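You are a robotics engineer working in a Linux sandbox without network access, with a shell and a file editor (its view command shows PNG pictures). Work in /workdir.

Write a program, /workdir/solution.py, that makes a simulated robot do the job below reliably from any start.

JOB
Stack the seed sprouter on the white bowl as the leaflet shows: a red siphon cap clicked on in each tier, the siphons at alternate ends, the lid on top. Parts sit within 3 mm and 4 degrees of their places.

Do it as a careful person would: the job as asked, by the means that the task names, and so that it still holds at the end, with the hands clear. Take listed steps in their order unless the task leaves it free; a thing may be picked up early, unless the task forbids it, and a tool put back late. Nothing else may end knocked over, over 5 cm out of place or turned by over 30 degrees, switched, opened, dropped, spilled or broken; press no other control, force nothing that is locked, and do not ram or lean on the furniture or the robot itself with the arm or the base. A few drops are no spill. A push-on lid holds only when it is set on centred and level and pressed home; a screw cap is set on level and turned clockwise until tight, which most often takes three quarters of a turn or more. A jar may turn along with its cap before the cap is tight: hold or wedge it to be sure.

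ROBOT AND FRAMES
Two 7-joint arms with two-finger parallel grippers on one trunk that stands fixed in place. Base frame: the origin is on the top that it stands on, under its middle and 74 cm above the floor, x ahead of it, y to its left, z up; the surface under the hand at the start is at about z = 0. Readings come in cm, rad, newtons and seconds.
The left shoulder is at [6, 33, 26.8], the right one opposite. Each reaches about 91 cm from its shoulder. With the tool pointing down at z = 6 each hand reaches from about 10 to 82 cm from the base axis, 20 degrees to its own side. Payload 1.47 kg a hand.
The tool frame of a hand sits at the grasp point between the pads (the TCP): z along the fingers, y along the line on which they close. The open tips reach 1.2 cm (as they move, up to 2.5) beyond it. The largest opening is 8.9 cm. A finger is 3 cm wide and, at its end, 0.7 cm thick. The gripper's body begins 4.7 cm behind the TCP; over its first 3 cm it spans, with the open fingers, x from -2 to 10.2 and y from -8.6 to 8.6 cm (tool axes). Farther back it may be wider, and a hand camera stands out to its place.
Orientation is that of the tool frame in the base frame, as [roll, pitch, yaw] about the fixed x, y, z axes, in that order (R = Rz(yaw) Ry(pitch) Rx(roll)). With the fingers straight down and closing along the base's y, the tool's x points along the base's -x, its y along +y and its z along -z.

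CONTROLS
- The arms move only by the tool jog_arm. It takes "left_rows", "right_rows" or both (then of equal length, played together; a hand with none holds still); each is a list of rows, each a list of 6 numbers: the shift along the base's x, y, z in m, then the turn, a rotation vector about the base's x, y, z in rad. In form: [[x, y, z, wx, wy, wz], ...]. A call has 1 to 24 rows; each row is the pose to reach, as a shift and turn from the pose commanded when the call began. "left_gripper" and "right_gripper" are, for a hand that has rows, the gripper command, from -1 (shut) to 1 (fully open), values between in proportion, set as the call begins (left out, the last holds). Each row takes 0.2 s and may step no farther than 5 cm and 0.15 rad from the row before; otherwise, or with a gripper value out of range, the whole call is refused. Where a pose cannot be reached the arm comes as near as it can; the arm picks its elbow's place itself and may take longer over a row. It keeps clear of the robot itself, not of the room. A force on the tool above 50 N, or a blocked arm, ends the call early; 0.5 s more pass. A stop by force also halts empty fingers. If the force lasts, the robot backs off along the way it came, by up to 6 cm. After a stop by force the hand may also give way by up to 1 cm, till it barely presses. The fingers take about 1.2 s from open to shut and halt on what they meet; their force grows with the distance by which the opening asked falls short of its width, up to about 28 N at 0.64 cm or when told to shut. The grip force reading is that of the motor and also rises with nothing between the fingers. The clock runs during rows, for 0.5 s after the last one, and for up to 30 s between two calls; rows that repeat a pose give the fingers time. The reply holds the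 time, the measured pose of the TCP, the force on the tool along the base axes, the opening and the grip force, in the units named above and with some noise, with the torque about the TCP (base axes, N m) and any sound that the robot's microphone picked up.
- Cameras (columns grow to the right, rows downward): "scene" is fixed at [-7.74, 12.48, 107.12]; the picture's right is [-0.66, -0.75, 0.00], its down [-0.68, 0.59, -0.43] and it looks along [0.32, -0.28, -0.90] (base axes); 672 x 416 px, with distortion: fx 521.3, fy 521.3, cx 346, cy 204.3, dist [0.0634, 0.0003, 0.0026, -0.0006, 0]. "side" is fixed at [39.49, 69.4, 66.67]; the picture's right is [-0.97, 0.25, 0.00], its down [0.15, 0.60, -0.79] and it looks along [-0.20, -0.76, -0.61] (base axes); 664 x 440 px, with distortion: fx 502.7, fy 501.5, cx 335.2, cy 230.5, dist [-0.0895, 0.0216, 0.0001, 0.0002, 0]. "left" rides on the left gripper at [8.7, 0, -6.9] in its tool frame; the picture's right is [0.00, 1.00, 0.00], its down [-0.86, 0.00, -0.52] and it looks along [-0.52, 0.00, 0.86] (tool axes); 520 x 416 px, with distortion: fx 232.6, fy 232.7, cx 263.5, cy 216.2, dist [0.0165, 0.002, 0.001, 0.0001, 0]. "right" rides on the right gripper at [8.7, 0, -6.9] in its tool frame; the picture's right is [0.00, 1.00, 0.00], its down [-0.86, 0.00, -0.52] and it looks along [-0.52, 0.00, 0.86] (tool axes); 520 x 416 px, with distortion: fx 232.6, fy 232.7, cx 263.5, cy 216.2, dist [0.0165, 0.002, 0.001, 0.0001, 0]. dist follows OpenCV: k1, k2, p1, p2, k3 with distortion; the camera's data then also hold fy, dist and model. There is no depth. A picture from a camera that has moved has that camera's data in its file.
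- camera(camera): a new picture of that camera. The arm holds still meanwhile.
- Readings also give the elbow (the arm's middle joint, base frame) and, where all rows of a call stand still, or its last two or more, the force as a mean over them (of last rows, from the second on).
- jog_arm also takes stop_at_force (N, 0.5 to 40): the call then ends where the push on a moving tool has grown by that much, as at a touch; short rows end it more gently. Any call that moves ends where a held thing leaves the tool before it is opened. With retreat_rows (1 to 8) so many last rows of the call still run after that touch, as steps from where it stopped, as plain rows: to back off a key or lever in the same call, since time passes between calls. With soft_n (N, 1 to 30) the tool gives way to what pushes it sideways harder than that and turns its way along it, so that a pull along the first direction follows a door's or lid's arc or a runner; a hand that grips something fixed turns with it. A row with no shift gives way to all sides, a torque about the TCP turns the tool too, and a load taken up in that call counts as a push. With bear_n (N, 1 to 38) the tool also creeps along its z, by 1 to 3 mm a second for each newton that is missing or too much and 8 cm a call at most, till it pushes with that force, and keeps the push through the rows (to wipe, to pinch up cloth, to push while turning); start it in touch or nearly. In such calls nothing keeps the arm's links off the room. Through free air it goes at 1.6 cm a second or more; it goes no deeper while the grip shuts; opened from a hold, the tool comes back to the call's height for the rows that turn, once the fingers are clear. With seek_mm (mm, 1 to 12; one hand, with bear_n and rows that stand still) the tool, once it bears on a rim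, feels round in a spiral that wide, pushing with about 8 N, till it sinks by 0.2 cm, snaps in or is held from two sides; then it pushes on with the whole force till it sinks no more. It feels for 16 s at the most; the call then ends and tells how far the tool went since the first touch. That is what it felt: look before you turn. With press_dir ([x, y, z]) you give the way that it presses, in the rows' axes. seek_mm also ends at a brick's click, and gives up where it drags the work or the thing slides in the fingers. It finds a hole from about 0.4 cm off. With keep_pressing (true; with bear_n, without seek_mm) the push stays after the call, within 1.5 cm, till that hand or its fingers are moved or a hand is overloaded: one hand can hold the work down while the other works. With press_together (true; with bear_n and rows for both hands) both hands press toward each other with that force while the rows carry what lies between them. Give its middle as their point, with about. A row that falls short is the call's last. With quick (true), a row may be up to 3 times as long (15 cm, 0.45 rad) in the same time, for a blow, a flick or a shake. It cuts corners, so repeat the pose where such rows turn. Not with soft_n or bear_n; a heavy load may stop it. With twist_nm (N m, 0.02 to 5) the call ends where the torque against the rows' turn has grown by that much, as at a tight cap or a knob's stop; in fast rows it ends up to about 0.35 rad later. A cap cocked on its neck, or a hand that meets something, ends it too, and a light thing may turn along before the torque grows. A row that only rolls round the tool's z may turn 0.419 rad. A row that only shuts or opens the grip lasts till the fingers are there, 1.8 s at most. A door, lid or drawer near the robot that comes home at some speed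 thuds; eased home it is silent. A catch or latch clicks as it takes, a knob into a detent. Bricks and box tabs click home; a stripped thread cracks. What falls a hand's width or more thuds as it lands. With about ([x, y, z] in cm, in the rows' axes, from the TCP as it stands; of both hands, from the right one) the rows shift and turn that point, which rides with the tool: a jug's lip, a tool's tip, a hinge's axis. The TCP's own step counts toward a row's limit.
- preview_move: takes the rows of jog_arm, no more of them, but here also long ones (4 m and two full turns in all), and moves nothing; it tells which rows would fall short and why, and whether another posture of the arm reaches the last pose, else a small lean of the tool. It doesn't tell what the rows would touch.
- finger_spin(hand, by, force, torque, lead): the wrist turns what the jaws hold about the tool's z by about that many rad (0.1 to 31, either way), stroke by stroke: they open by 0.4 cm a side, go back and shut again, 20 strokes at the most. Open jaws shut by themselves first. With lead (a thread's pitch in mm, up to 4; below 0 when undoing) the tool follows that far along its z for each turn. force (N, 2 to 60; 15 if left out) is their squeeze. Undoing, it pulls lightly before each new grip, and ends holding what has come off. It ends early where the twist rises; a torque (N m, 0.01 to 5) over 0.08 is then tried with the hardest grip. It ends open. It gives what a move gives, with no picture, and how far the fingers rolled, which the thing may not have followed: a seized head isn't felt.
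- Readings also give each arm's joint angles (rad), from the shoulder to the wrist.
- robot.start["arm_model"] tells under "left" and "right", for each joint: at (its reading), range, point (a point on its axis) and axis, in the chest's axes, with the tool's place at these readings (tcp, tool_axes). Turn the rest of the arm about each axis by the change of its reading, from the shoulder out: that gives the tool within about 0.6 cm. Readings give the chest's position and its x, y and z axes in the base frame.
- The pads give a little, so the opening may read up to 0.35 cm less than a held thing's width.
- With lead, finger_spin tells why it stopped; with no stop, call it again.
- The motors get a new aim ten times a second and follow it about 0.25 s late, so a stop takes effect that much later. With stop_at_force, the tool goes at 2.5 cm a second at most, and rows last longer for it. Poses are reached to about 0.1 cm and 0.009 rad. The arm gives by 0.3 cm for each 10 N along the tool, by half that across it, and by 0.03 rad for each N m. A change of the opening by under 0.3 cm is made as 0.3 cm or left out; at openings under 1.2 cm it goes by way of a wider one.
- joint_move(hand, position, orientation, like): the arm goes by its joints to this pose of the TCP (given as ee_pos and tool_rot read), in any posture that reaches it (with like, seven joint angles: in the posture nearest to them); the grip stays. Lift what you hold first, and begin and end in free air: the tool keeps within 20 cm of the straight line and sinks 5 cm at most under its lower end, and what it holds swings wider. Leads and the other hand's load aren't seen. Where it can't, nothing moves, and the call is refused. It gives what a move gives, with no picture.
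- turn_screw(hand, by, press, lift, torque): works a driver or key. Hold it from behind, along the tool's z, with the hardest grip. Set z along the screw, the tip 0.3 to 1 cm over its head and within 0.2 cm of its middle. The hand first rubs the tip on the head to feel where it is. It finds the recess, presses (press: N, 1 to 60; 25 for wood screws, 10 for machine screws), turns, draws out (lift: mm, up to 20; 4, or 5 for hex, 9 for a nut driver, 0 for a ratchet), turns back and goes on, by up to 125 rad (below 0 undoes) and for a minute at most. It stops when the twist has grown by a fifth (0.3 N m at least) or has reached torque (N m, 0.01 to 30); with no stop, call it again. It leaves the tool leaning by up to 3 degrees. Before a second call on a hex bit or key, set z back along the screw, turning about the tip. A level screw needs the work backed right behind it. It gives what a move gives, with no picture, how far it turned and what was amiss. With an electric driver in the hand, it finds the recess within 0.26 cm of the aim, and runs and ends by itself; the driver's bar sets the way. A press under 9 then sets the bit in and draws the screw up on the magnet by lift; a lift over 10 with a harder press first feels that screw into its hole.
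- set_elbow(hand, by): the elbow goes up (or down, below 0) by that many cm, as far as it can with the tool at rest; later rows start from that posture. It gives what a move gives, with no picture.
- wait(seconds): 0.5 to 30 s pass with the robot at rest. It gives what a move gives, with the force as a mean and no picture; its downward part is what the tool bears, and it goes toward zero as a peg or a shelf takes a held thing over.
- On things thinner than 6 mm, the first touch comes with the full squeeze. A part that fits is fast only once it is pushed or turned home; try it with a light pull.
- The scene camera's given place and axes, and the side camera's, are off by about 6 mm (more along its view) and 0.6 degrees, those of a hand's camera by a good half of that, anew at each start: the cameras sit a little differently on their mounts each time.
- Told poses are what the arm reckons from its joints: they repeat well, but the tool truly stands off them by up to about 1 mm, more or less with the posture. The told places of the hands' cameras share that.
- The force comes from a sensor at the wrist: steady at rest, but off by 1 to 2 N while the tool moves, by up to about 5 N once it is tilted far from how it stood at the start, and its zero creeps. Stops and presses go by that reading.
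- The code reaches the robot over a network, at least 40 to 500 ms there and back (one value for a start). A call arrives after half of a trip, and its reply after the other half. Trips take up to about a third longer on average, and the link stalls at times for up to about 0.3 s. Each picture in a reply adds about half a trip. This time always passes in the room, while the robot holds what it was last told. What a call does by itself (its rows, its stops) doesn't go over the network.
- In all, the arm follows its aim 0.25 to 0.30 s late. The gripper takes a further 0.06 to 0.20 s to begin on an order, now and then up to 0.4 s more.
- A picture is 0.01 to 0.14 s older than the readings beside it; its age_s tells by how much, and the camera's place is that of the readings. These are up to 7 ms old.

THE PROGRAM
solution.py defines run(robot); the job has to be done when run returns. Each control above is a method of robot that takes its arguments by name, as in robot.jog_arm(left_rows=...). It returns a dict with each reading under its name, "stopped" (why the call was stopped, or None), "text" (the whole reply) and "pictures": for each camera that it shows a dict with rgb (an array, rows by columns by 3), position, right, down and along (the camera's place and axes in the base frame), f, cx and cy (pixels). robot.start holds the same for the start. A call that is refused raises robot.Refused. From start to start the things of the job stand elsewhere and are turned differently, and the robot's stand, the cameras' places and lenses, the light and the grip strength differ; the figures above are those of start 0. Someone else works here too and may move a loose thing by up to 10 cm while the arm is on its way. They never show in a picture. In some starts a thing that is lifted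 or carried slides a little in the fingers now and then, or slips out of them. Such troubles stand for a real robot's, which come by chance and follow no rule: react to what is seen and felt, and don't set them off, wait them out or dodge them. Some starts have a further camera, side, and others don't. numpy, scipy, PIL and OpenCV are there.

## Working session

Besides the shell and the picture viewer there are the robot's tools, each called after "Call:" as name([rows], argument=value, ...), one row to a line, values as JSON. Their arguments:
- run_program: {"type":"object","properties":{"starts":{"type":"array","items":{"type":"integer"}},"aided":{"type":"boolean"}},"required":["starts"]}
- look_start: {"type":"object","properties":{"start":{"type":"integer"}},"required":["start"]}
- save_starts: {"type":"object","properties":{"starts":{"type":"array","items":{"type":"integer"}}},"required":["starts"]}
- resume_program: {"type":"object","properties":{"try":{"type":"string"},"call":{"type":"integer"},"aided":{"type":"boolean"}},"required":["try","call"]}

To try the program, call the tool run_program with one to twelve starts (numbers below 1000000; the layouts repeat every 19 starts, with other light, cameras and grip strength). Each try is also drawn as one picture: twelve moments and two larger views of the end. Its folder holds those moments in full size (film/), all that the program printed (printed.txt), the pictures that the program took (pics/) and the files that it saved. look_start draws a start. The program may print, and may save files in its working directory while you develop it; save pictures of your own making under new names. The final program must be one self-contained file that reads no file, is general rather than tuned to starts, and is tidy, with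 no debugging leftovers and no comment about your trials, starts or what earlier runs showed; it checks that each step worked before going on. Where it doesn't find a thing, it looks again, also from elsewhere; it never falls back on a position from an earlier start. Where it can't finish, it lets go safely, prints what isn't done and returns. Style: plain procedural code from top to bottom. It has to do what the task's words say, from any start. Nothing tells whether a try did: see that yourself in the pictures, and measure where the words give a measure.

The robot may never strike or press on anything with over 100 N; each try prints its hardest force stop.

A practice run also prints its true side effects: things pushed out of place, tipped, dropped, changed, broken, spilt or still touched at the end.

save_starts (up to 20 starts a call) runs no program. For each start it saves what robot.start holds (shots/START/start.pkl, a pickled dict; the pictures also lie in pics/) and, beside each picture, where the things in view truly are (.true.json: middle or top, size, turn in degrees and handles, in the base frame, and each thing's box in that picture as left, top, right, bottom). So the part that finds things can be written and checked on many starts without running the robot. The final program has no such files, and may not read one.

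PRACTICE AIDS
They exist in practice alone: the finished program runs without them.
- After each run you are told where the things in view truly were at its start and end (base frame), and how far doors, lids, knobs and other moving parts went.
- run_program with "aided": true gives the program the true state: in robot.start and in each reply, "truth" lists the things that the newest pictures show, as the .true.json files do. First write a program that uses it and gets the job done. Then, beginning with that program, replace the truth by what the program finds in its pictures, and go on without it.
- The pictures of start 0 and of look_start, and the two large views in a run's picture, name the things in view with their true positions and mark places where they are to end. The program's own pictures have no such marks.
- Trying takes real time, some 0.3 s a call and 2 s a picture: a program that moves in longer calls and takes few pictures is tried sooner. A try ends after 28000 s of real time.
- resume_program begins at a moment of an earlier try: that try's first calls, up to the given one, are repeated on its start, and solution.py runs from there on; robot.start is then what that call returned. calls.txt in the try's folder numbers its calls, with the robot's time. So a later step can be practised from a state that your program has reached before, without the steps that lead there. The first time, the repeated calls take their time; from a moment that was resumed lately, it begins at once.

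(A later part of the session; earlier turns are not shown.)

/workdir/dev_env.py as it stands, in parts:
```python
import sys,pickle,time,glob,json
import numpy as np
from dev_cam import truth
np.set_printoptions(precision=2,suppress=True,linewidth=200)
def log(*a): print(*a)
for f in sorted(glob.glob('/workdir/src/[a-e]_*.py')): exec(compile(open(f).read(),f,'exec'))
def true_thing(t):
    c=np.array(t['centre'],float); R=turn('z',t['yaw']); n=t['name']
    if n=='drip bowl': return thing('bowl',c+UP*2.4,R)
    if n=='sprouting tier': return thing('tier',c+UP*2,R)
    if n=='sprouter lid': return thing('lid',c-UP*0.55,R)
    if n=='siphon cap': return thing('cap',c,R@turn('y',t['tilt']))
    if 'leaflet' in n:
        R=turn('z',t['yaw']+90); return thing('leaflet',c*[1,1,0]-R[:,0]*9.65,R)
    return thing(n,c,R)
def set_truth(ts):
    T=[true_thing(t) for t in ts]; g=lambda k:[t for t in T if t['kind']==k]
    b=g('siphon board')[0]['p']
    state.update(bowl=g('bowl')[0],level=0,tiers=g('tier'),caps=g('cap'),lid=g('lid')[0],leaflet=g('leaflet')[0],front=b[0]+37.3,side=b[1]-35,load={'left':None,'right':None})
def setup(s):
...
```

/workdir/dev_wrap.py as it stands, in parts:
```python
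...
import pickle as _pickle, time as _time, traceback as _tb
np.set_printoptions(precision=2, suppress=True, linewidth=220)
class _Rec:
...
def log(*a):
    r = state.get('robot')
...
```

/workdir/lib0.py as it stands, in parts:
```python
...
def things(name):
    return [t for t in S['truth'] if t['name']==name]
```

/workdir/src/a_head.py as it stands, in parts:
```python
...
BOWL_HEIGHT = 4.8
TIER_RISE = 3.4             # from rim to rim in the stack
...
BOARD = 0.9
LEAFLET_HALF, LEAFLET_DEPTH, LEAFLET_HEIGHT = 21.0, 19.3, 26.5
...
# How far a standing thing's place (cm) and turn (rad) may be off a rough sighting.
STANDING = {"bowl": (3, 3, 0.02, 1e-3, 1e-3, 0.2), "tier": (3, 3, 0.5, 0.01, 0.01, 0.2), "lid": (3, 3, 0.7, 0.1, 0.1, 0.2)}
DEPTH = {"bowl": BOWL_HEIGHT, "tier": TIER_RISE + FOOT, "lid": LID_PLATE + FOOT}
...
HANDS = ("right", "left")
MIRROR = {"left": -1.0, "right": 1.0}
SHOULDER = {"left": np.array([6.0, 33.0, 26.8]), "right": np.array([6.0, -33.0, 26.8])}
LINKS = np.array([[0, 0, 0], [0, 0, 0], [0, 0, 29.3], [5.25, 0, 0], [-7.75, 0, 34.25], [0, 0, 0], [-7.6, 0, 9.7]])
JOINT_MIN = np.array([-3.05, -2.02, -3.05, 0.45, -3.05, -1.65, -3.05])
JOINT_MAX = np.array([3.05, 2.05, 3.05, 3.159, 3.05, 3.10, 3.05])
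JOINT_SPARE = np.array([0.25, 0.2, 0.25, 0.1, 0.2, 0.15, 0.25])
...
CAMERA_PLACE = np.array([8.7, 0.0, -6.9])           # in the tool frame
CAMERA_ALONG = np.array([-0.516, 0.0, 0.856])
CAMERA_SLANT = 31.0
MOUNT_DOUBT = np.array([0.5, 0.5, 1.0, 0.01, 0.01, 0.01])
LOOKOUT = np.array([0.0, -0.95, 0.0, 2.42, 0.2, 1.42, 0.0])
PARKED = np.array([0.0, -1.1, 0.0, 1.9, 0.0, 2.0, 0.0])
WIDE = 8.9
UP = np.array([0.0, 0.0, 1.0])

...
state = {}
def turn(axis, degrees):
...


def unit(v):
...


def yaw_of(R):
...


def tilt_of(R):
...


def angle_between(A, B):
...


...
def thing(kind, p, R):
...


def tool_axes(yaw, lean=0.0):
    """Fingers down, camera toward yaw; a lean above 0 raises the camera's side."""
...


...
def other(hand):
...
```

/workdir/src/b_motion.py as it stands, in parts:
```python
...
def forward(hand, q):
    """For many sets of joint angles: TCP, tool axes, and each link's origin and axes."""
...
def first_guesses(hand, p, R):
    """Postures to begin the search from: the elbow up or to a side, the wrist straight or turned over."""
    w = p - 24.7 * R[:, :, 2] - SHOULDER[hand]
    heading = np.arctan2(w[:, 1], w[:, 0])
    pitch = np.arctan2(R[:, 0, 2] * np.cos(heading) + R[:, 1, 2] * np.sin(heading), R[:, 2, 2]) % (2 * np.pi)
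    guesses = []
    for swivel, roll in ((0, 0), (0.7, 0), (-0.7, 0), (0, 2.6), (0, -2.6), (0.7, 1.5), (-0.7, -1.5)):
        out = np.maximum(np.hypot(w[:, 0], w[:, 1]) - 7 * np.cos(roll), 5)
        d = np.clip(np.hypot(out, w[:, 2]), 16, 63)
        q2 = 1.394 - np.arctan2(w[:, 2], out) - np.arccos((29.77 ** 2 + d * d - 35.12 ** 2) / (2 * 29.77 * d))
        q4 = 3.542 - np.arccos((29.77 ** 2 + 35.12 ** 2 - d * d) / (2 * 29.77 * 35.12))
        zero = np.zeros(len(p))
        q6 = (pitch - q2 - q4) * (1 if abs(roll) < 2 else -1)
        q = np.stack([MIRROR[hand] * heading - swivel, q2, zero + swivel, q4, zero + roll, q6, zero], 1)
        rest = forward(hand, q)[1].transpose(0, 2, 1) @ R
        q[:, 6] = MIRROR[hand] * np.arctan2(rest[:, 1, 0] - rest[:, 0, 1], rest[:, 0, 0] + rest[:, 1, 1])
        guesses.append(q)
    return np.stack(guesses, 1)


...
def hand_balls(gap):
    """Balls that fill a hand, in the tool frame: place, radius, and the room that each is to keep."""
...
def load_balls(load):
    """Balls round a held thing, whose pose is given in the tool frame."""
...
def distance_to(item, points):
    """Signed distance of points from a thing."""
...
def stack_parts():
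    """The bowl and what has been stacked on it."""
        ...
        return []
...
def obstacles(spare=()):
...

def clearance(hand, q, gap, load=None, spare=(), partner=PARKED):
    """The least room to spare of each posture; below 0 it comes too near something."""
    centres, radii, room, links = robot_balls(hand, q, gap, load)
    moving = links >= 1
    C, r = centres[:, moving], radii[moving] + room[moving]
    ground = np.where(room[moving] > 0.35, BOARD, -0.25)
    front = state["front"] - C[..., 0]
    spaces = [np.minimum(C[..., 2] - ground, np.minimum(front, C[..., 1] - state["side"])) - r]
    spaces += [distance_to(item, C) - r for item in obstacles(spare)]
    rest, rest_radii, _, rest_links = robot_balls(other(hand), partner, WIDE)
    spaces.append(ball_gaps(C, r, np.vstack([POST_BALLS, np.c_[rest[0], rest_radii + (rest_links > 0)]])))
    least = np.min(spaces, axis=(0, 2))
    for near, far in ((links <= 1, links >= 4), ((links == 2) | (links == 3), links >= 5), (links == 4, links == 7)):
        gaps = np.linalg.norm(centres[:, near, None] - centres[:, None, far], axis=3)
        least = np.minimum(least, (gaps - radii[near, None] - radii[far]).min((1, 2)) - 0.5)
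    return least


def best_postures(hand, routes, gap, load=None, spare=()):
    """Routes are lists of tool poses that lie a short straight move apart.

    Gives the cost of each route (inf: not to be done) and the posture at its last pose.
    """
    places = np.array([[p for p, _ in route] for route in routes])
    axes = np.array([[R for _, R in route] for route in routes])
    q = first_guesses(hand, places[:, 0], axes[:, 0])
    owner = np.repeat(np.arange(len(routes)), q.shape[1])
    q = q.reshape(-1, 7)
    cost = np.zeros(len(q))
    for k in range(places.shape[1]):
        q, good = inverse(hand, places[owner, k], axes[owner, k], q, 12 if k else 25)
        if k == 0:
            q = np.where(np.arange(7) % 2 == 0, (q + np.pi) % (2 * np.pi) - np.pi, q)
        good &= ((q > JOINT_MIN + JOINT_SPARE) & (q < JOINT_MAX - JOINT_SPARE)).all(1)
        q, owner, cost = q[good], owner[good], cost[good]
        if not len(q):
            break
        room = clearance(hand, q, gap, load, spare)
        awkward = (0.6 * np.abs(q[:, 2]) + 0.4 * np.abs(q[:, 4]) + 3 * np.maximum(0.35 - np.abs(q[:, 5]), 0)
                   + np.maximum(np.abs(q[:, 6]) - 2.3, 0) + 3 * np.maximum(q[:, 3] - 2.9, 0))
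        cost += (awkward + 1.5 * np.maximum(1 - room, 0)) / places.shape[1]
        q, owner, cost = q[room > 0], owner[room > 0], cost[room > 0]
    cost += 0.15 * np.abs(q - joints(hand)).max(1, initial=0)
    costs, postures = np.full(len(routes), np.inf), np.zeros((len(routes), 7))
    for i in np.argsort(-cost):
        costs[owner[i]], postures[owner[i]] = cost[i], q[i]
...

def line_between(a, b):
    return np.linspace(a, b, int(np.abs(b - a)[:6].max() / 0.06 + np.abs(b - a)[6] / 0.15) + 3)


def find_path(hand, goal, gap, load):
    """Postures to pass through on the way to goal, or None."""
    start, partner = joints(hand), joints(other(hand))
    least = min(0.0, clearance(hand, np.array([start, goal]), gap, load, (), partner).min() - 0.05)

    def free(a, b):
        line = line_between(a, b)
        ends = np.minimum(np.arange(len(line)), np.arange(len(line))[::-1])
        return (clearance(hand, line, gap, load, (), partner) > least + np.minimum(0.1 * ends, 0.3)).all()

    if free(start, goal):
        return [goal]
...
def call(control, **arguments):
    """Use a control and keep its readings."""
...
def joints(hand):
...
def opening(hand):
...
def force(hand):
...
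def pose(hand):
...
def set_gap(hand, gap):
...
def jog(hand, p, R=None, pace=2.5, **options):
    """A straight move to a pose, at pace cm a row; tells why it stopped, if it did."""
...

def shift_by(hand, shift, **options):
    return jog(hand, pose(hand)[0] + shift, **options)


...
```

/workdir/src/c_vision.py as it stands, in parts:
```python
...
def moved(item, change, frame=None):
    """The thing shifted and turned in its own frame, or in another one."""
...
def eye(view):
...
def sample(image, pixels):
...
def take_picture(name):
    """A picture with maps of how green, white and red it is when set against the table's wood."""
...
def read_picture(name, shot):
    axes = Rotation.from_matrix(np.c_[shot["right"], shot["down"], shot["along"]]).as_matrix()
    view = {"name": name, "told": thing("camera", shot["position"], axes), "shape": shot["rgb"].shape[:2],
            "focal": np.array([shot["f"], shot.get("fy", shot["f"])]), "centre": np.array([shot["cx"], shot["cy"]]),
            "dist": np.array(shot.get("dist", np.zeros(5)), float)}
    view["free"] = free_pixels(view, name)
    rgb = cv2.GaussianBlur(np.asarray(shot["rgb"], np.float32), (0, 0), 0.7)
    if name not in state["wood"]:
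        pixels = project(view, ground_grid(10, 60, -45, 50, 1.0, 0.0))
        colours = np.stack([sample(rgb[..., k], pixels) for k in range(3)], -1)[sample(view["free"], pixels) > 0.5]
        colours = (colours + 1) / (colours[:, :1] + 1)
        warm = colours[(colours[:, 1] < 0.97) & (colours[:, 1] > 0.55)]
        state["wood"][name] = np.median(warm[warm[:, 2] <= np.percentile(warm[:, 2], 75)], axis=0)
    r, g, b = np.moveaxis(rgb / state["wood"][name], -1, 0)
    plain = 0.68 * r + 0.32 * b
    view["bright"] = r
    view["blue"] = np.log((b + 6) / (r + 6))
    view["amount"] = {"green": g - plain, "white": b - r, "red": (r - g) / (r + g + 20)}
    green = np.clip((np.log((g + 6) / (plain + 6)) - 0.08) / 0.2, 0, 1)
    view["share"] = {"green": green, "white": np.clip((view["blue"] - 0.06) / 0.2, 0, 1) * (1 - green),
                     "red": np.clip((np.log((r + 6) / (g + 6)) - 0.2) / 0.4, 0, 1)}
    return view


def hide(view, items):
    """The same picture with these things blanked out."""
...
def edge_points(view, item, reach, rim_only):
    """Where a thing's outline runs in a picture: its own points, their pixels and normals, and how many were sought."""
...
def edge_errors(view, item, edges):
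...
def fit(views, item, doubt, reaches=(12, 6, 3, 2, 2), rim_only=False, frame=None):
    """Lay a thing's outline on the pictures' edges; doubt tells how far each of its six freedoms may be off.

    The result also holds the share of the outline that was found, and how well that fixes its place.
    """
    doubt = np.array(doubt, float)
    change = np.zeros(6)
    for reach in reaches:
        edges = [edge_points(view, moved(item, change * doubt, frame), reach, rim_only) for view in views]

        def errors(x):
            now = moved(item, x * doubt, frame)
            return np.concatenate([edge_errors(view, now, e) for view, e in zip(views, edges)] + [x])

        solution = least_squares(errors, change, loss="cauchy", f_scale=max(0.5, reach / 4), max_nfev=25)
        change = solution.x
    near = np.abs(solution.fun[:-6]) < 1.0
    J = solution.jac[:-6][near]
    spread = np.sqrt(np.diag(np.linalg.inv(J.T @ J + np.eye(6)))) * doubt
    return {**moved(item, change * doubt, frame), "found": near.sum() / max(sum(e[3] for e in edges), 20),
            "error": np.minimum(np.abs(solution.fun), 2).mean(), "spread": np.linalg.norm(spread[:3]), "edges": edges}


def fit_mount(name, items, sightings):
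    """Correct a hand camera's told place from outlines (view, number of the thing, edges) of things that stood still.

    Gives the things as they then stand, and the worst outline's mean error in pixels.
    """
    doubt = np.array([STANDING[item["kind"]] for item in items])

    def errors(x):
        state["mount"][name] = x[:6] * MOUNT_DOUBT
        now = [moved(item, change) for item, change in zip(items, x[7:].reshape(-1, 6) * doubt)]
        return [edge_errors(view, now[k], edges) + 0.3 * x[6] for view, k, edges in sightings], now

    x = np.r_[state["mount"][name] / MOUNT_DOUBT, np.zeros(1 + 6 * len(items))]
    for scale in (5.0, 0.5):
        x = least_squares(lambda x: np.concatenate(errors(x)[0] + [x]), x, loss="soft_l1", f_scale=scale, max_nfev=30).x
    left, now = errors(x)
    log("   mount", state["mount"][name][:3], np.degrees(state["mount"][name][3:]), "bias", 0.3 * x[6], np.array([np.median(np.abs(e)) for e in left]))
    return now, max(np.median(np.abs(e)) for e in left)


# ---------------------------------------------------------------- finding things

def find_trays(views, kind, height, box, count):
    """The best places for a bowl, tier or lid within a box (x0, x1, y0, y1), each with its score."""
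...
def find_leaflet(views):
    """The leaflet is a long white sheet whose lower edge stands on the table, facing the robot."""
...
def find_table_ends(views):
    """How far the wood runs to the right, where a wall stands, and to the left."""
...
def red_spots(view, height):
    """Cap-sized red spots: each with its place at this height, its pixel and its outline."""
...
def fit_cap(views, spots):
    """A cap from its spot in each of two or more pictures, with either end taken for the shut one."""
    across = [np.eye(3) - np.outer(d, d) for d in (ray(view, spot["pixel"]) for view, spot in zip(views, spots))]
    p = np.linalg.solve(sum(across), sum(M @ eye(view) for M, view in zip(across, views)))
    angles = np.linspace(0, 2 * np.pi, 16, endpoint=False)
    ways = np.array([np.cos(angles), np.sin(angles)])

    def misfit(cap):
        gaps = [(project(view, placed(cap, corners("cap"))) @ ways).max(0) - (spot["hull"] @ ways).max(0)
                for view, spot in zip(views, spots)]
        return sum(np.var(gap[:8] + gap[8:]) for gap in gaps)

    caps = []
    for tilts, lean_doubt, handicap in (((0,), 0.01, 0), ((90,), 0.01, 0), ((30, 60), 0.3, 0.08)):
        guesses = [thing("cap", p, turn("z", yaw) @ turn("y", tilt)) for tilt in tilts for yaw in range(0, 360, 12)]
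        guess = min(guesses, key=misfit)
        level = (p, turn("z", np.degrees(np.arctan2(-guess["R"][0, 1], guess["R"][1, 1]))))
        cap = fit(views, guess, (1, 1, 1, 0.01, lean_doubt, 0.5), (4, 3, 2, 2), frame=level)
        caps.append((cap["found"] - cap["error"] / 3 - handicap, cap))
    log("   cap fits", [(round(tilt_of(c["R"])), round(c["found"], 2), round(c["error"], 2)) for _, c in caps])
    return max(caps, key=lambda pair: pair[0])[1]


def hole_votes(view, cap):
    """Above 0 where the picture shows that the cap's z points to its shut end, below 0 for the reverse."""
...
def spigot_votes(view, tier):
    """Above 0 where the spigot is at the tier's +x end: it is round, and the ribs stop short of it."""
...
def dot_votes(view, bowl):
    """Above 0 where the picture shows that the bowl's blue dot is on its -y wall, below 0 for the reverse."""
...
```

```bash
cd /workdir && python - <<'E'
p='/workdir/src/c_vision.py'; s=open(p).read()
s=s.replace('"red": (r - g) / (r + g + 20)}','"red": (r - g) / np.sqrt(r + g + 20)}')
s=s.replace('''    change = np.zeros(6)
    for reach in reaches:
        edges = [edge_points(view, moved(item, change * doubt, frame), reach, rim_only) for view in views]

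        def errors(x):
            now = moved(item, x * doubt, frame)
            return np.concatenate([edge_errors(view, now, e) for view, e in zip(views, edges)] + [x])
''','''    change = np.zeros(7)        # the seventh is how far blur and shade shift all edges outward
    for reach in reaches:
        edges = [edge_points(view, moved(item, change[:6] * doubt, frame), reach, rim_only) for view in views]

        def errors(x):
            now = moved(item, x[:6] * doubt, frame)
            return np.concatenate([edge_errors(view, now, e) + BLUR * x[6] for view, e in zip(views, edges)] + [x])
''')
s=s.replace('''    near = np.abs(solution.fun[:-6]) < 1.0
    J = solution.jac[:-6][near]
''','''    near = np.abs(solution.fun[:-7]) < 1.0
    J = solution.jac[:-7, :6][near]
''')
s=s.replace('return {**moved(item, change * doubt, frame), "found"','return {**moved(item, change[:6] * doubt, frame), "bias": BLUR * change[6], "found"')
s=s.replace('edges) + 0.3 * x[6] for','edges) + BLUR * x[6] for').replace('"bias", 0.3 * x[6]','"bias", BLUR * x[6]')
s=s.replace('round(c["error"], 2)) for','round(c["error"], 2), round(c["bias"], 2)) for')
open(p,'w').write(s)
p='/workdir/src/a_head.py'; s=open(p).read()
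s=s.replace('''WIDE = 8.9
''','''BLUR = 0.25                 # pixels
WIDE = 8.9
''')
open(p,'w').write(s)
E
sed -i 's/^np.set_printoptions(precision=2,suppress=True,linewidth=200)/np.set_printoptions(precision=2,suppress=True,linewidth=200,legacy="1.25")/' dev_env.py; sed -i 's/linewidth=220)/linewidth=220, legacy="1.25")/' dev_wrap.py
python dev_v3.py 2>&1 | grep -v '^   end\|^\[' | cut -c1-130; python dev_v2.py | grep err | cut -c1-160
```

```text
   cap fits [(1, 0.84, 0.49, 0.02), (90, 0.55, 0.6, -0.78), (3, 0.76, 0.5, 0.05)]
21 [ 22.85 -35.83   1.27] [ 0.05 -0.03  0.17] [-0.   -0.03  1.  ] 1 180 0.84 0.087 [2.7, 3.5, 3.5] 0.27
   cap fits [(8, 0.46, 0.67, 0.01), (90, 0.9, 0.32, -0.48), (89, 0.94, 0.28, -0.48)]
21 [ 28.2  -32.29   1.68] [ 0.1   0.01 -0.12] [0.9  0.43 0.  ] 90 90 0.9 0.06 [4.0, 4.2, 4.2] 0.22
   cap fits [(0, 0.46, 0.73, -0.0), (90, 0.78, 0.36, -0.73), (81, 0.89, 0.31, -0.74)]
21 [ 29.34 -24.06   1.75] [ 0.04  0.04 -0.05] [-0.96 -0.23  0.15] 81 90 0.89 0.061 [4.3, 3.8, 4.0] 0.21
   cap fits [(0, 0.44, 0.67, -0.01), (90, 0.9, 0.38, -0.44), (84, 0.92, 0.4, -0.42)]
25 [ 28.09 -28.88   1.7 ] [ 0.09  0.12 -0.1 ] [ 0.32 -0.95  0.  ] 90 90 0.9 0.058 [4.1, 4.0, 3.7] 0.2
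   cap fits [(0, 0.44, 0.69, -0.01), (90, 0.74, 0.42, -0.46), (80, 0.82, 0.32, -0.64)]
25 [ 28.96 -23.24   1.72] [ 0.06  0.06 -0.08] [ 0.59 -0.79  0.18] 80 90 0.82 0.071 [4.1, 2.7, 3.0] 0.21
   cap fits [(2, 1.0, 0.26, -0.44), (90, 0.5, 0.58, -0.91), (4, 0.98, 0.31, -0.57)]
27 [ 17.72 -13.76   1.83] [-0.08 -0.06 -0.17] [0.02 0.03 1.  ] 2 0 1.0 0.051 [2.7, 3.8, 3.7] 0.19
   cap fits [(0, 0.4, 0.51, -0.0), (90, 0.89, 0.32, -0.39), (91, 0.94, 0.31, -0.41)]
27 [19.16 -1.8   1.67] [-0.14 -0.   -0.13] [-0.54 -0.84  0.  ] 90 90 0.89 0.05 [4.3, 4.3, 4.2] 0.22
   cap fits [(0, 1.0, 0.23, -0.36), (90, 0.47, 0.42, -0.41), (3, 1.0, 0.28, -0.53)]
31 [ 22.6  -24.49   1.8 ] [-0.1  -0.09 -0.2 ] [ 0. -0.  1.] 0 0 1.0 0.061 [2.8, 3.7, 3.7] 0.23
   cap fits [(0, 1.0, 0.31, -0.45), (90, 0.55, 0.57, -1.01), (6, 0.97, 0.36, -0.82)]
31 [ 22.66 -18.51   1.89] [-0.04 -0.11 -0.11] [ 0. -0.  1.] 0 0 1.0 0.071 [2.9, 3.8, 3.7] 0.22
   cap fits [(0, 0.39, 0.57, 0.08), (90, 0.89, 0.31, -0.61), (90, 0.88, 0.35, -0.6)]
34 [ 22.86 -15.69   1.65] [-0.04  0.11 -0.15] [-0.69 -0.72  0.  ] 90 90 0.89 0.052 [3.9, 4.1, 4.2] 0.24
   cap fits [(27, 0.67, 0.53, -0.01), (90, 0.91, 0.35, -0.63), (29, 0.76, 0.58, -0.45)]
34 [22.92 -7.64  1.67] [-0.08  0.16 -0.13] [ 0.8  -0.61  0.  ] 90 90 0.91 0.067 [4.1, 3.8, 4.1] 0.22
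   left tier [34.71 23.93  4.9 ] y167.3 t0.3 score=0.75 found=0.98 spread=0.04 | err [ 0.21 -0.07 -0.  ] -179.7 0 -4.0
   left tier [25.75  9.45  4.86] y42.1 t0.1 score=0.77 found=1.00 spread=0.03 | err [ 0.05 -0.05 -0.04] -179.9 0 -4.0
   right tier [ 29.86 -27.81   4.75] y0.1 t0.3 score=0.79 found=1.00 spread=0.03 | err [-0.04 -0.01 -0.15] 0.1 0 5.4
   right lid [ 36.7  -45.2    1.59] y16.3 t0.6 score=0.97 found=1.00 spread=0.04 | err [-0.1   0.   -0.26] -179.7 0 
   left tier [32.21 28.74  4.92] y45.6 t0.4 score=0.72 found=0.94 spread=0.03 | err [ 0.01 -0.06  0.02] -0.4 0 4.3
   left tier [36.64 13.67  4.93] y0.5 t0.4 score=0.74 found=0.97 spread=0.03 | err [ 0.04 -0.03  0.03] 0.5 0 4.0
   right tier [ 39.98 -22.76   4.79] y0.6 t0.4 score=0.79 found=1.00 spread=0.03 | err [ 0.08  0.04 -0.11] 0.6 0 6.1
   right lid [ 43.18 -39.68   1.68] y108.5 t0.1 score=0.93 found=1.00 spread=0.04 | err [ 0.08  0.02 -0.17] 0.5 0 
   left tier [33.24 30.36  4.92] y9.8 t0.2 score=0.69 found=0.99 spread=0.03 | err [0.04 0.06 0.02] -0.2 0 4.7
   left tier [31.97 18.64  4.93] y9.9 t0.3 score=0.69 found=0.99 spread=0.03 | err [-0.03  0.04  0.03] -0.1 0 5.1
   right tier [ 38.93 -22.16   4.9 ] y5.7 t0.5 score=0.75 found=1.00 spread=0.03 | err [-0.07  0.14  0.  ] -0.3 0 5.4
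   right lid [ 38.79 -41.73   1.71] y163.7 t7.4 score=0.98 found=1.00 spread=0.04 | err [ 0.09  0.27 -0.04] 179.7 0 
   left tier [30.47 46.33  4.86] y17.6 t0.1 score=0.79 found=0.99 spread=0.03 | err [ 0.07  0.03 -0.04] 179.6 0 -5.3
   left tier [26.97 28.05  4.89] y-0.0 t0.1 score=0.75 found=0.98 spread=0.04 | err [ 0.07  0.05 -0.01] -0.0 0 4.8
   right tier [29.9  -7.07  4.79] y-0.3 t0.2 score=0.78 found=1.00 spread=0.03 | err [-0.1   0.03 -0.11] -0.3 0 5.3
   right lid [ 29.47 -23.39   1.71] y124.3 t0.3 score=0.96 found=1.00 spread=0.04 | err [-0.13  0.01 -0.14] 179.3 0 
   left tier [39.4  31.48  4.86] y88.5 t0.3 score=0.76 found=0.94 spread=0.03 | err [ 0.3  -0.12 -0.04] -179.5 0 -5.4
   left tier [35.17 15.94  4.91] y-3.3 t0.1 score=0.78 found=0.99 spread=0.03 | err [ 0.17 -0.16  0.01] -0.3 0 3.0
   right tier [ 34.63 -16.19   4.45] y172.9 t1.7 score=0.84 found=1.00 spread=0.03 | err [-0.57 -0.19 -0.45] -0.1 0 3.7
   right lid [ 34.37 -30.99   1.34] y0.3 t1.7 score=0.81 found=0.99 spread=0.04 | err [-0.53  0.01 -0.51] 0.3 0 
   left tier [28.05 41.47  4.82] y47.2 t0.2 score=0.77 found=1.00 spread=0.03 | err [ 0.15  0.07 -0.08] 1.2 0 5.6
   left tier [27.68 20.83  4.84] y3.8 t0.2 score=0.78 found=0.99 spread=0.03 | err [ 0.18  0.03 -0.06] -179.2 0 -3.9
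   right tier [ 34.04 -13.51   4.8 ] y172.7 t0.3 score=0.79 found=1.00 spread=0.03 | err [-0.06  0.09 -0.1 ] 179.7 0 -5.4
   right lid [ 34.43 -29.27   1.72] y149.6 t0.5 score=0.97 found=1.00 spread=0.04 | err [-0.07  0.13 -0.13] 179.6 0 
```

```bash
cd /workdir && python - <<'E'
p='/workdir/src/c_vision.py'; s=open(p).read()
s=s.replace('''    for tilts, lean_doubt, handicap in (((0,), 0.01, 0), ((90,), 0.01, 0), ((30, 60), 0.3, 0.08)):''','''    for tilts, lean_doubt in (((0,), 0.01), ((90,), 0.01), ((30, 60), 0.3)):''')
s=s.replace('''        caps.append((cap["found"] - cap["error"] / 3 - handicap, cap))
''','''        leaning = 15 < tilt_of(cap["R"]) % 90 < 75
        if leaning or lean_doubt < 0.1:
            caps.append((cap["found"] - cap["error"] / 3 - 0.06 * leaning, cap))
''')
s=s.replace('''    return max(caps, key=lambda pair: pair[0])[1]
''','''    cap = max(caps, key=lambda pair: pair[0])[1]
    tilt, heading = tilt_of(cap["R"]), np.degrees(np.arctan2(cap["R"][1, 2], cap["R"][0, 2]))
    return {**cap, "R": turn("z", heading) @ turn("y", tilt if 15 < tilt % 90 < 75 else 90 * round(tilt / 90))}
''')
open(p,'w').write(s)

p='/workdir/src/a_head.py'; s=open(p).read()
s=s.replace('PARKED = np.array([0.0, -1.1, 0.0, 1.9, 0.0, 2.0, 0.0])','PARKED = np.array([0.0, -0.7, 0.0, 1.7, 0.0, 2.0, 0.0])')
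s=s.replace('JOINT_MIN = np.array([-3.05, -2.02, -3.05, 0.45, -3.05, -1.65, -3.05])','JOINT_MIN = np.array([-3.05, -1.4, -1.6, 0.45, -2.1, 0.0, -3.05])')
s=s.replace('JOINT_MAX = np.array([3.05, 2.05, 3.05, 3.159, 3.05, 3.10, 3.05])','JOINT_MAX = np.array([3.05, 2.05, 1.6, 3.159, 2.1, 3.10, 3.05])')
s=s.replace('''WIDE = 8.9
''','''WIDE = 8.9
PAD_HALF = 1.5
SAFE_HEIGHT = 5.6           # over all that lies loose on the table
''')
open(p,'w').write(s)

p='/workdir/src/b_motion.py'; s=open(p).read()
s=s.replace('the elbow up or to a side, the wrist straight or turned over."""','the elbow up or to a side."""')
s=s.replace('((0, 0), (0.7, 0), (-0.7, 0), (0, 2.6), (0, -2.6), (0.7, 1.5), (-0.7, -1.5))','((0, 0), (0.6, 0), (-0.6, 0), (0.7, 1.2), (-0.7, -1.2))')
s=s.replace('''        q6 = (pitch - q2 - q4) * (1 if abs(roll) < 2 else -1)
        q = np.stack([MIRROR[hand] * heading - swivel, q2, zero + swivel, q4, zero + roll, q6, zero], 1)
''','''        q = np.stack([MIRROR[hand] * heading - swivel, q2, zero + swivel, q4, zero + roll, pitch - q2 - q4, zero], 1)
''')
s=s.replace('def clearance(hand, q, gap, load=None, spare=(), partner=PARKED):','def clearance(hand, q, gap, load=None, spare=(), floor=-0.5, partner=PARKED):')
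s=s.replace('ground = np.where(room[moving] > 0.35, BOARD, -0.25)','ground = np.maximum(np.where(room[moving] > 0.35, BOARD, -1.0), floor)')
s=s.replace('def best_postures(hand, routes, gap, load=None, spare=()):','def best_postures(hand, routes, gap, load, spare, floor):')
s=s.replace('room = clearance(hand, q, gap, load, spare)','room = clearance(hand, q, gap, load, spare, floor)')
s=s.replace('''        good &= ((q > JOINT_MIN + JOINT_SPARE) & (q < JOINT_MAX - JOINT_SPARE)).all(1)
''','''        good &= ((q > JOINT_MIN + JOINT_SPARE) & (q < JOINT_MAX - JOINT_SPARE)).all(1)
        good &= np.linalg.norm((forward(hand, q)[2][:, 5] - SHOULDER[hand])[:, :2], axis=1) > 9
''')
s=s.replace('''def line_between(a, b):''','''def choose(hand, options, gap, load=None, spare=(), floor=-0.5):
    """The cheapest of these options (each has a cost and a route) that the hand can do, with its posture, or None."""
    options = sorted(options, key=lambda option: option["cost"])
    best = None
    for k in range(0, len(options), 24):
        batch = options[k:k + 24]
        if best and batch[0]["cost"] + 0.4 > best["cost"]:
            break
        costs, postures = best_postures(hand, [option["route"] for option in batch], gap, load, spare, floor)
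        for option, cost, posture in zip(batch, costs + [option["cost"] for option in batch], postures):
            if cost < (best["cost"] if best else np.inf):
                best = {**option, "cost": cost, "hand": hand, "posture": posture}
    return best


def cheapest(plans):
    return min((plan for plan in plans if plan), key=lambda plan: plan["cost"], default=None)


def lowest(p, R, gap, load=None):
    """The height of the lowest point of a hand and its load."""
    balls = hand_balls(gap) if load is None else np.vstack([hand_balls(gap), load_balls(load)])
    return (p[2] + balls[:, :3] @ R[2] - balls[:, 3] - balls[:, 4]).min()


def hover_over(p, R, gap, load=None, least=3.0):
    """The pose straight over this one from which the hand may travel."""
    return p + UP * max(least, SAFE_HEIGHT + 0.8 - lowest(p, R, gap, load)), R


def line_between(a, b):''')
s=s.replace('np.array([start, goal]), gap, load, (), partner).min()','np.array([start, goal]), gap, load, (), SAFE_HEIGHT, partner).min()')
s=s.replace('(clearance(hand, line, gap, load, (), partner) > least + np.minimum(0.1 * ends, 0.3)).all()','(clearance(hand, line, gap, load, (), SAFE_HEIGHT, partner) > least + np.minimum(0.1 * ends, 0.4)).all()')
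i=s.index('def shift_by'); 
s=s[:i]+'''def settle(hand, p, R):
    """Go to a near pose as exactly as the arm can."""
    for _ in range(3):
        now, axes = pose(hand)
        if np.linalg.norm(now - p) < 0.04 and angle_between(axes, R) < 0.3:
            break
        if jog(hand, p, R, pace=1.5):
            return False
    return np.linalg.norm(pose(hand)[0] - p) < 0.3


def lower(hand, p, R, touch=3.5):
    """Go down to a pose, the last of it slowly, and stop at a touch; gives how far short the hand stays."""
    stopped = None
    if pose(hand)[0][2] - p[2] > 1.7:
        stopped = jog(hand, p + UP * 1.2, R, pace=0.35, stop_at_force=touch + 1)
    if not stopped:
        stopped = jog(hand, p, R, pace=0.12, stop_at_force=touch)
    log("   lowered", pose(hand)[0] - p, force(hand), bool(stopped))
    return pose(hand)[0][2] - p[2]


def rise(hand, by, pace=1.5):
    return jog(hand, pose(hand)[0] + UP * by, pace=pace)


def come_clear(hand):
    """Go straight up till the hand and its load are clear of all things."""
    for _ in range(3):
        gap, load = opening(hand), state["load"][hand]
        missing = SAFE_HEIGHT + 0.2 - lowest(*pose(hand), gap, load)
        if missing < 0 and min((distance_to(item, pose(hand)[0]) for item in stack_parts()), default=9) > 3.2:
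            break
        rise(hand, max(missing + 0.5, 2.5))


def joint_line(hand, goal):
    """Go by the joints, in pieces short enough to stay on the path that was checked."""
    line = line_between(joints(hand), goal)
    tcp, tool = forward(hand, line)[:2]
    chord = np.linspace(tcp[0], tcp[-1], len(tcp))
    if np.linalg.norm(tcp - chord, axis=1).max() > 10 or min(tcp[0, 2], tcp[-1, 2]) - tcp[:, 2].min() > 3:
        return joint_line(hand, line[len(line) // 2]) and joint_line(hand, goal)
    try:
        reply = call("joint_move", hand=hand, position=tcp[-1].tolist(), like=goal.tolist(),
                     orientation=Rotation.from_matrix(tool[-1]).as_euler("xyz").tolist())
    except state["robot"].Refused:
        log("REFUSED", hand, joints(hand), goal)
        return False
    log("OFF POSTURE", hand, goal, joints(hand)) if np.abs(joints(hand) - goal).max() > 0.3 else None
    return not reply["stopped"]


def go_to(hand, goal):
    """Take the hand, and what it holds, to a posture through free air."""
    if np.abs(joints(hand) - goal).max() < 0.03:
        return True
    come_clear(hand)
    path = find_path(hand, goal, opening(hand), state["load"][hand])
    log("NO PATH", hand, joints(hand), goal) if path is None else None
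    return path is not None and all(joint_line(hand, q) for q in path)


def travel(plan):
    """Park the other arm and go to a plan's posture."""
    idle = other(plan["hand"])
    if np.abs(joints(idle) - PARKED).max() > 0.2 and not (go_to(idle, LOOKOUT) and go_to(idle, PARKED)):
        return False
    return go_to(plan["hand"], plan["posture"])
'''
open(p,'w').write(s)
E
cat > src/d_look.py <<'E'
# ---------------------------------------------------------------- looking about

def busy_penalty(hand):
    """It is worth a little to go on with the arm that is at work."""
    return 0.6 * (np.abs(joints(hand) - PARKED).max() < 0.2)


def aim(target, eyes, hands=HANDS, most=22.0):
    """A plan to put a hand camera at one of these (cost, place), with the target well in its picture."""
    options = []
    for cost, place in eyes:
        sight = unit(target - place)
        for lean in (CAMERA_SLANT, 12.0, -8.0):
            for yaw in range(0, 360, 30):
                R = tool_axes(yaw, lean)
                off = np.degrees(np.arccos(min(1.0, sight @ R @ CAMERA_ALONG)))
                if off < most and sight @ R @ CAMERA_DOWN < 0.15:
                    options.append({"cost": cost + off / 50, "route": [(place - R @ CAMERA_PLACE, R)]})
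    return cheapest(choose(hand, [{**option, "cost": option["cost"] + busy_penalty(hand)} for option in options],
                           WIDE, floor=SAFE_HEIGHT + 0.4) for hand in hands)


def look(plan):
    return take_picture(plan["hand"]) if plan and travel(plan) else None


def look_down(target, height, hands=HANDS):
    eyes = [(np.hypot(x, y) / 3 + up / 5, target + [x, y, height + up])
            for x, y in ((0, 0), (3, 0), (0, 3), (0, -3), (7, 0)) for up in (0, 4)]
    return look(aim(target, eyes, hands))


def nearer_hand(item):
    return "left" if item["p"][1] > 0 else "right"


def box_round(item, reach):
    x, y, _ = item["p"]
    return x - reach, x + reach, y - reach, y + reach


def same_way(item, like):
    """These things look the same after half a turn: take the way round that is nearer to the known one."""
    return item if item["R"][:, 0] @ like["R"][:, 0] > 0 else {**item, "R": item["R"] @ turn("z", 180)}


def well_seen(item, share=0.6):
    return item is not None and item["found"] > share and item["spread"] < 0.25


def stack_top():
    return stack_parts()[-1]


def note_stack(top):
    yaw = yaw_of(top["R"]) + 180 * max(state["level"] - 1, 0)
    state["bowl"] = thing("bowl", top["p"] - UP * TIER_RISE * state["level"], turn("z", yaw))


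def find_stack(view):
    """Measure the stack's top rim anew; someone may have shifted it."""
    top = stack_top()
    doubt = (1, 1, 0.1, 0.003, 0.003, 0.1)
    seen = fit([view], top, doubt, rim_only=True)
    if not well_seen(seen, 0.75):
        view = hide(view, [state["leaflet"]])
        rough = find_trays([view], top["kind"], top["p"][2], box_round(top, 12), 1)[0]
        again = fit([view], same_way(rough, top), doubt, rim_only=True)
        seen = again if again["found"] > seen["found"] else seen
    log("   stack", seen["p"], yaw_of(seen["R"]), "shift", seen["p"] - top["p"], "found", seen["found"], seen["spread"], "tilt", tilt_of(seen["R"]))
    if not well_seen(seen, 0.55) or abs(seen["p"][2] - top["p"][2]) > 0.5:
        return False
    note_stack(seen)
    return True


def extra_views():
    """Pictures from over the corners and the middle of the table."""
    views = []
    for x, y in ((22, 40), (45, 45), (33, 0), (14, -14), (24, state["side"] + 14), (48, state["side"] + 16)):
        views.append(look_down(np.array([x, y, 0.0]), 34))
    return [view for view in views if view]


def survey(thorough=False):
    """Find roughly all that is not stacked yet; tells whether all of it was found."""
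    views = extra_views() if thorough else []
    for hand in sorted(HANDS, key=busy_penalty) * 2:
        go_to(hand, LOOKOUT)
    for hand in HANDS:
        set_gap(hand, WIDE)
        views.append(take_picture(hand))
    if state["leaflet"] is None:
        state["leaflet"] = find_leaflet(views)
        state["side"], state["end"] = find_table_ends(views)
        if state["leaflet"] is not None:
            state["front"] = state["leaflet"]["p"][0] + LEAFLET_DEPTH
    views = [hide(view, [state["leaflet"]]) for view in views]
    table = (6, state["front"] - 5, state["side"] + 3, state["end"] - 3)
    lid = find_trays(views, "lid", BOARD + DEPTH["lid"], table, 1)[0]
    state["lid"] = lid if lid["score"] > 0.55 else None
    if state["bowl"] is None:
        bowl = find_trays([hide(view, [state["lid"]]) for view in views], "bowl", BOWL_HEIGHT, table, 1)[0]
        state["bowl"] = bowl if bowl["score"] > 0.5 else None
    else:
        top = stack_top()
        rough = find_trays(views, top["kind"], top["p"][2], box_round(top, 11), 1)[0]
        if rough["score"] > 0.6 and np.linalg.norm(rough["p"] - top["p"]) > 3:
            note_stack(same_way(rough, top))
    others = [hide(view, stack_parts() + [state["lid"]]) for view in views]
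    tiers = find_trays(others, "tier", BOARD + DEPTH["tier"], table, 3 - state["level"])
    state["tiers"] = [tier for tier in tiers if tier["score"] > 0.42]
    state["caps"] = []
    for view in sorted(views, key=lambda view: eye(view)[1]):
        for spot in red_spots(hide(view, stack_parts()), 1.5):
            x, y, _ = spot["p"]
            known = [cap for cap in state["caps"] if cap["source"] is not view]
            if -12 < x < state["front"] + 3 and state["side"] - 3 < y < state["end"] + 1:
                if all(np.linalg.norm(cap["p"] - spot["p"]) > 3 for cap in known):
                    state["caps"].append({**thing("cap", spot["p"], np.eye(3)), "source": view, "trouble": 0})
    log("survey", *[(t["kind"], t["p"], round(t["score"], 2)) for t in [lid] + tiers], "caps", [c["p"] for c in state["caps"]], "bowl", state["bowl"] and state["bowl"]["p"], state["side"], state["end"])
    return (state["bowl"] is not None and state["lid"] is not None and len(state["tiers"]) == 3 - state["level"]
            and len(state["caps"]) >= 3 - state["clicked"])


def calibration_plans(hand):
    """Views of the bowl from near and far, from both long sides, and with the bowl off the picture's middle."""
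    bowl = state["bowl"]
    plans = [lambda: aim(bowl["p"], [(0, bowl["p"] + UP * 17), (1, bowl["p"] + UP * 20)], [hand])]
    for side in (90, -90):
        eyes = [(abs(swing) / 30 + abs(slant - 44) / 12,
                 bowl["p"] + 22 * turn("z", yaw_of(bowl["R"]) + side + swing) @ turn("y", slant) @ UP)
                for swing in (0, 15, -15, 30, -30) for slant in (44, 36)]
        plans.append(lambda eyes=eyes: aim(bowl["p"], eyes, [hand]))
    return plans


def bowl_views(hand):
    """Where to look at the bowl from: near and far, off the picture's middle, and from both long sides."""
    bowl = state["bowl"]
    outward = yaw_of(np.c_[bowl["p"] - SHOULDER[hand]])
    views = []
    for yaw, aside, height in ((130, 0, 17), (0, 11, 24), (0, -11, 24), (-130, 0, 19)):
        options = []
        for swing in (0, 20, -20, 40, -40):
            for lean in (CAMERA_SLANT, 18.0):
                R = tool_axes(outward + yaw + swing, lean)
                place = bowl["p"] + UP * height + aside * R[:, 1]
                options.append({"cost": abs(swing) / 40 + (lean < 20), "route": [(place - R @ CAMERA_PLACE, R)]})
        views.append(options)
    for side in (90, -90):
        options = []
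        for swing in (0, 15, -15, 30, -30):
            for slant in (44, 36):
                R = tool_axes(yaw_of(bowl["R"]) + side + swing, CAMERA_SLANT - slant)
                route = [(bowl["p"] - R @ (22 * CAMERA_ALONG + CAMERA_PLACE), R)]
                options.append({"cost": abs(swing) / 30 + (slant < 40), "route": route})
        views.insert(1 if (yaw_of(bowl["R"]) + side - outward) % 360 < 180 else -1, options)
    return views


def calibrate(hand):
    """Learn how the hand's camera really sits, from the bowl; also see on which side the bowl's blue dot is."""
    sightings, plans = [], bowl_views(hand)
    for options in plans:
        view = look(choose(hand, options, WIDE, floor=SAFE_HEIGHT + 0.4))
        if view is None:
            continue
        view = hide(view, [state["leaflet"], state["lid"]])
        rough = same_way(find_trays([view], "bowl", BOWL_HEIGHT, box_round(state["bowl"], 12), 1)[0], state["bowl"])
        seen = fit([view], rough, (2, 2, 1, 0.02, 0.02, 0.2), rim_only=True)
        log("   bowl", seen["p"], yaw_of(seen["R"]), rough["score"], seen["found"], seen["spread"])
        if rough["score"] > 0.4 and np.linalg.norm((rough["p"] - state["bowl"]["p"])[:2]) > 3:
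            state["bowl"] = rough
            return False
        if well_seen(seen):
            sightings.append((view, seen["edges"][0]))
    if len(sightings) < 4:
        return False
    bowl, worst = fit_mount(hand, state["bowl"], sightings)
    if worst > 0.7:
        state["mount"][hand] = np.zeros(6)
        return False
    state["dot"] += sum(dot_votes(view, bowl) for view, _ in sightings)
    note_stack(bowl)
    return True


def measure_tray(view, item):
    """A loose tier or the lid in a near picture, wherever it now stands."""
    kind = item["kind"]
    masked = hide(view, [other for other in obstacles([item]) if other["kind"] in ("leaflet", "bowl")])
    seen = fit([view], item, STANDING[kind])
    if not well_seen(seen, 0.8):
        for rough in find_trays([masked], kind, item["p"][2], box_round(item, 12), 2):
            taken = any(np.linalg.norm((rough["p"] - o["p"])[:2]) < 4 for o in obstacles([item]) if o["kind"] == kind)
            for doubt in (STANDING[kind], (3, 3, 3, 0.3, 0.3, 0.3)) if rough["score"] > 0.35 and not taken else ():
                again = fit([view], same_way(rough, item), doubt, (20, 12, 6, 3, 2, 2))
                seen = again if again["found"] > seen["found"] + 0.05 else seen
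    log("  ", kind, seen["p"], yaw_of(seen["R"]), "tilt", tilt_of(seen["R"]), "shift", seen["p"] - item["p"], "found", seen["found"], seen["spread"])
    if not well_seen(seen):
        return None
    shift = np.linalg.norm((seen["p"] - item["p"])[:2])
    item.update(p=seen["p"], R=seen["R"])
    return shift


def inspect_tray(item):
    """Look at a loose tier or the lid from straight above; of a tier, also see at which end its spigot is."""
    votes = 0.0
    for height in (18, 21, 16, 24):
        view = look_down(item["p"], height, [nearer_hand(item)]) or look_down(item["p"], height)
        shift = measure_tray(view, item) if view else None
        if shift is None or shift > 2.5:
            continue
        votes += spigot_votes(view, item) if item["kind"] == "tier" else 9.0
        if abs(votes) > 1.5:
            item["R"] = item["R"] @ turn("z", 0 if votes > 0 else 180)
            return True
    return False


def nearest_spot(view, cap, reach=12.0):
    """The red spot that is this cap, and none of the others."""
    others = [c for c in state["caps"] if c is not cap]
    spots = red_spots(hide(view, [state["leaflet"]]), cap["p"][2])
    if state["clicked"] == state["level"] or cap["p"][2] < BOWL_HEIGHT:
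        spots = [s for s in spots if all(sample(hide(view, stack_parts())["free"], s["pixel"][None]) > 0)]
    spots = [s for s in spots if np.linalg.norm(s["p"] - cap["p"]) < min(
        [reach] + [max(d, 12 * (d > 2.5)) for d in (np.linalg.norm((s["p"] - c["p"])[:2]) for c in others)])]
    return min(spots, key=lambda spot: np.linalg.norm(spot["p"] - cap["p"]), default=None)


def cap_eyes(cap, views, ends):
    """Places to see a cap from: in free sight, well apart from the earlier ones and, if asked, facing an end."""
    eyes = []
    blocking = obstacles([cap])
    for slant in (0, 20, 35, 48):
        for heading in range(0, 360, 30) if slant else (0,):
            way = turn("z", heading) @ turn("y", slant) @ UP
            line = cap["p"] + np.linspace(1.5, 16, 20)[:, None] * way
            nearest = min([np.degrees(np.arccos(min(1, way @ unit(eye(view) - cap["p"])))) for view in views] + [40])
            room = min([distance_to(item, line).min() for item in blocking] + [1.6])
            if room > 0.4 and nearest > 18:
                cost = (40 - nearest) / 12 + 2.5 * (1.6 - room) + (0 if views else slant / 30)
                cost += 6 * max(0.62 - abs(way @ cap["R"][:, 2]), 0) if ends else 0
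                eyes += [(cost, cap["p"] + 19 * way), (cost + 0.5, cap["p"] + 23 * way)]
    return eyes


def inspect_cap(cap, hands=HANDS):
    """Look at a cap from several sides, till its place, its axis and its open end are sure."""
    views, spots, seen = [], [], None
    for _ in range(7):
        plan = aim(cap["p"], cap_eyes(cap, views, seen is not None), [views[0]["name"]] if views else hands)
        if plan is None and views:
            hands, views, spots = [other(views[0]["name"])], [], []
            continue
        view = look(plan)
        spot = nearest_spot(view, cap) if view else None
        if spot is None:
            return False
        if np.linalg.norm(spot["p"] - cap["p"]) > 2.5:
            views, spots, seen = [], [], None
            cap["p"] = spot["p"]
            continue
        views, spots = views[-2:] + [view], spots[-2:] + [spot]
        if len(views) == 1:
            cap["p"] = spot["p"]
            continue
        seen = fit_cap(views, spots)
        log("   cap", seen["p"], seen["R"][:, 2], "found", seen["found"], seen["spread"])
        if not well_seen(seen, 0.7) or seen["p"][2] < 0.3:
            views, spots, seen = views[-1:], spots[-1:], None
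            continue
        votes = sum(hole_votes(view, seen) for view in views)
        cap.update(p=seen["p"], R=seen["R"] @ turn("x", 0 if votes >= 0 else 180))
        if abs(votes) >= 0.8:
            return True
    return False
E
python - <<'E'
p='/workdir/src/d_look.py'; s=open(p).read()
i=s.index('def calibration_plans'); j=s.index('def bowl_views'); s=s[:i]+s[j:]
open(p,'w').write(s)
p='/workdir/src/c_vision.py'; s=open(p).read()
i=s.index('def fit_mount'); j=s.index('# ---------------------------------------------------------------- finding things')
s=s[:i]+'''def fit_mount(hand, bowl, sightings):
    """Correct a hand camera's told place from the bowl's rim in several pictures.

    Gives the bowl as it then stands, and the worst picture's error in pixels.
    """
    bowl = thing("bowl", [*bowl["p"][:2], BOWL_HEIGHT], turn("z", yaw_of(bowl["R"])))

    def errors(x):
        state["mount"][hand] = x[:6] * MOUNT_DOUBT
        now = moved(bowl, x[7:] * STANDING["bowl"])
        return [edge_errors(view, now, edges) + BLUR * x[6] for view, edges in sightings]

    x = np.zeros(13)
    for scale in (5.0, 0.5):
        x = least_squares(lambda x: np.concatenate(errors(x) + [x]), x, loss="soft_l1", f_scale=scale, max_nfev=30).x
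    left = np.array([np.median(np.abs(e)) for e in errors(x)])
    log("   mount", hand, state["mount"][hand][:3], np.degrees(state["mount"][hand][3:]), "bias", BLUR * x[6], left, moved(bowl, x[7:] * STANDING["bowl"])["p"])
    return moved(bowl, x[7:] * STANDING["bowl"]), left.max()


'''+s[j:]
open(p,'w').write(s)
p='/workdir/src/a_head.py'; s=open(p).read()
s=s.replace('''CAMERA_SLANT = 31.0
''','''CAMERA_DOWN = np.array([-0.856, 0.0, -0.516])
CAMERA_SLANT = 31.0
''').replace('"bowl": (3, 3, 0.02, 1e-3, 1e-3, 0.2)','"bowl": (3, 3, 0.05, 1e-3, 1e-3, 0.2)')
open(p,'w').write(s)
E
```

```text
(no output)
```

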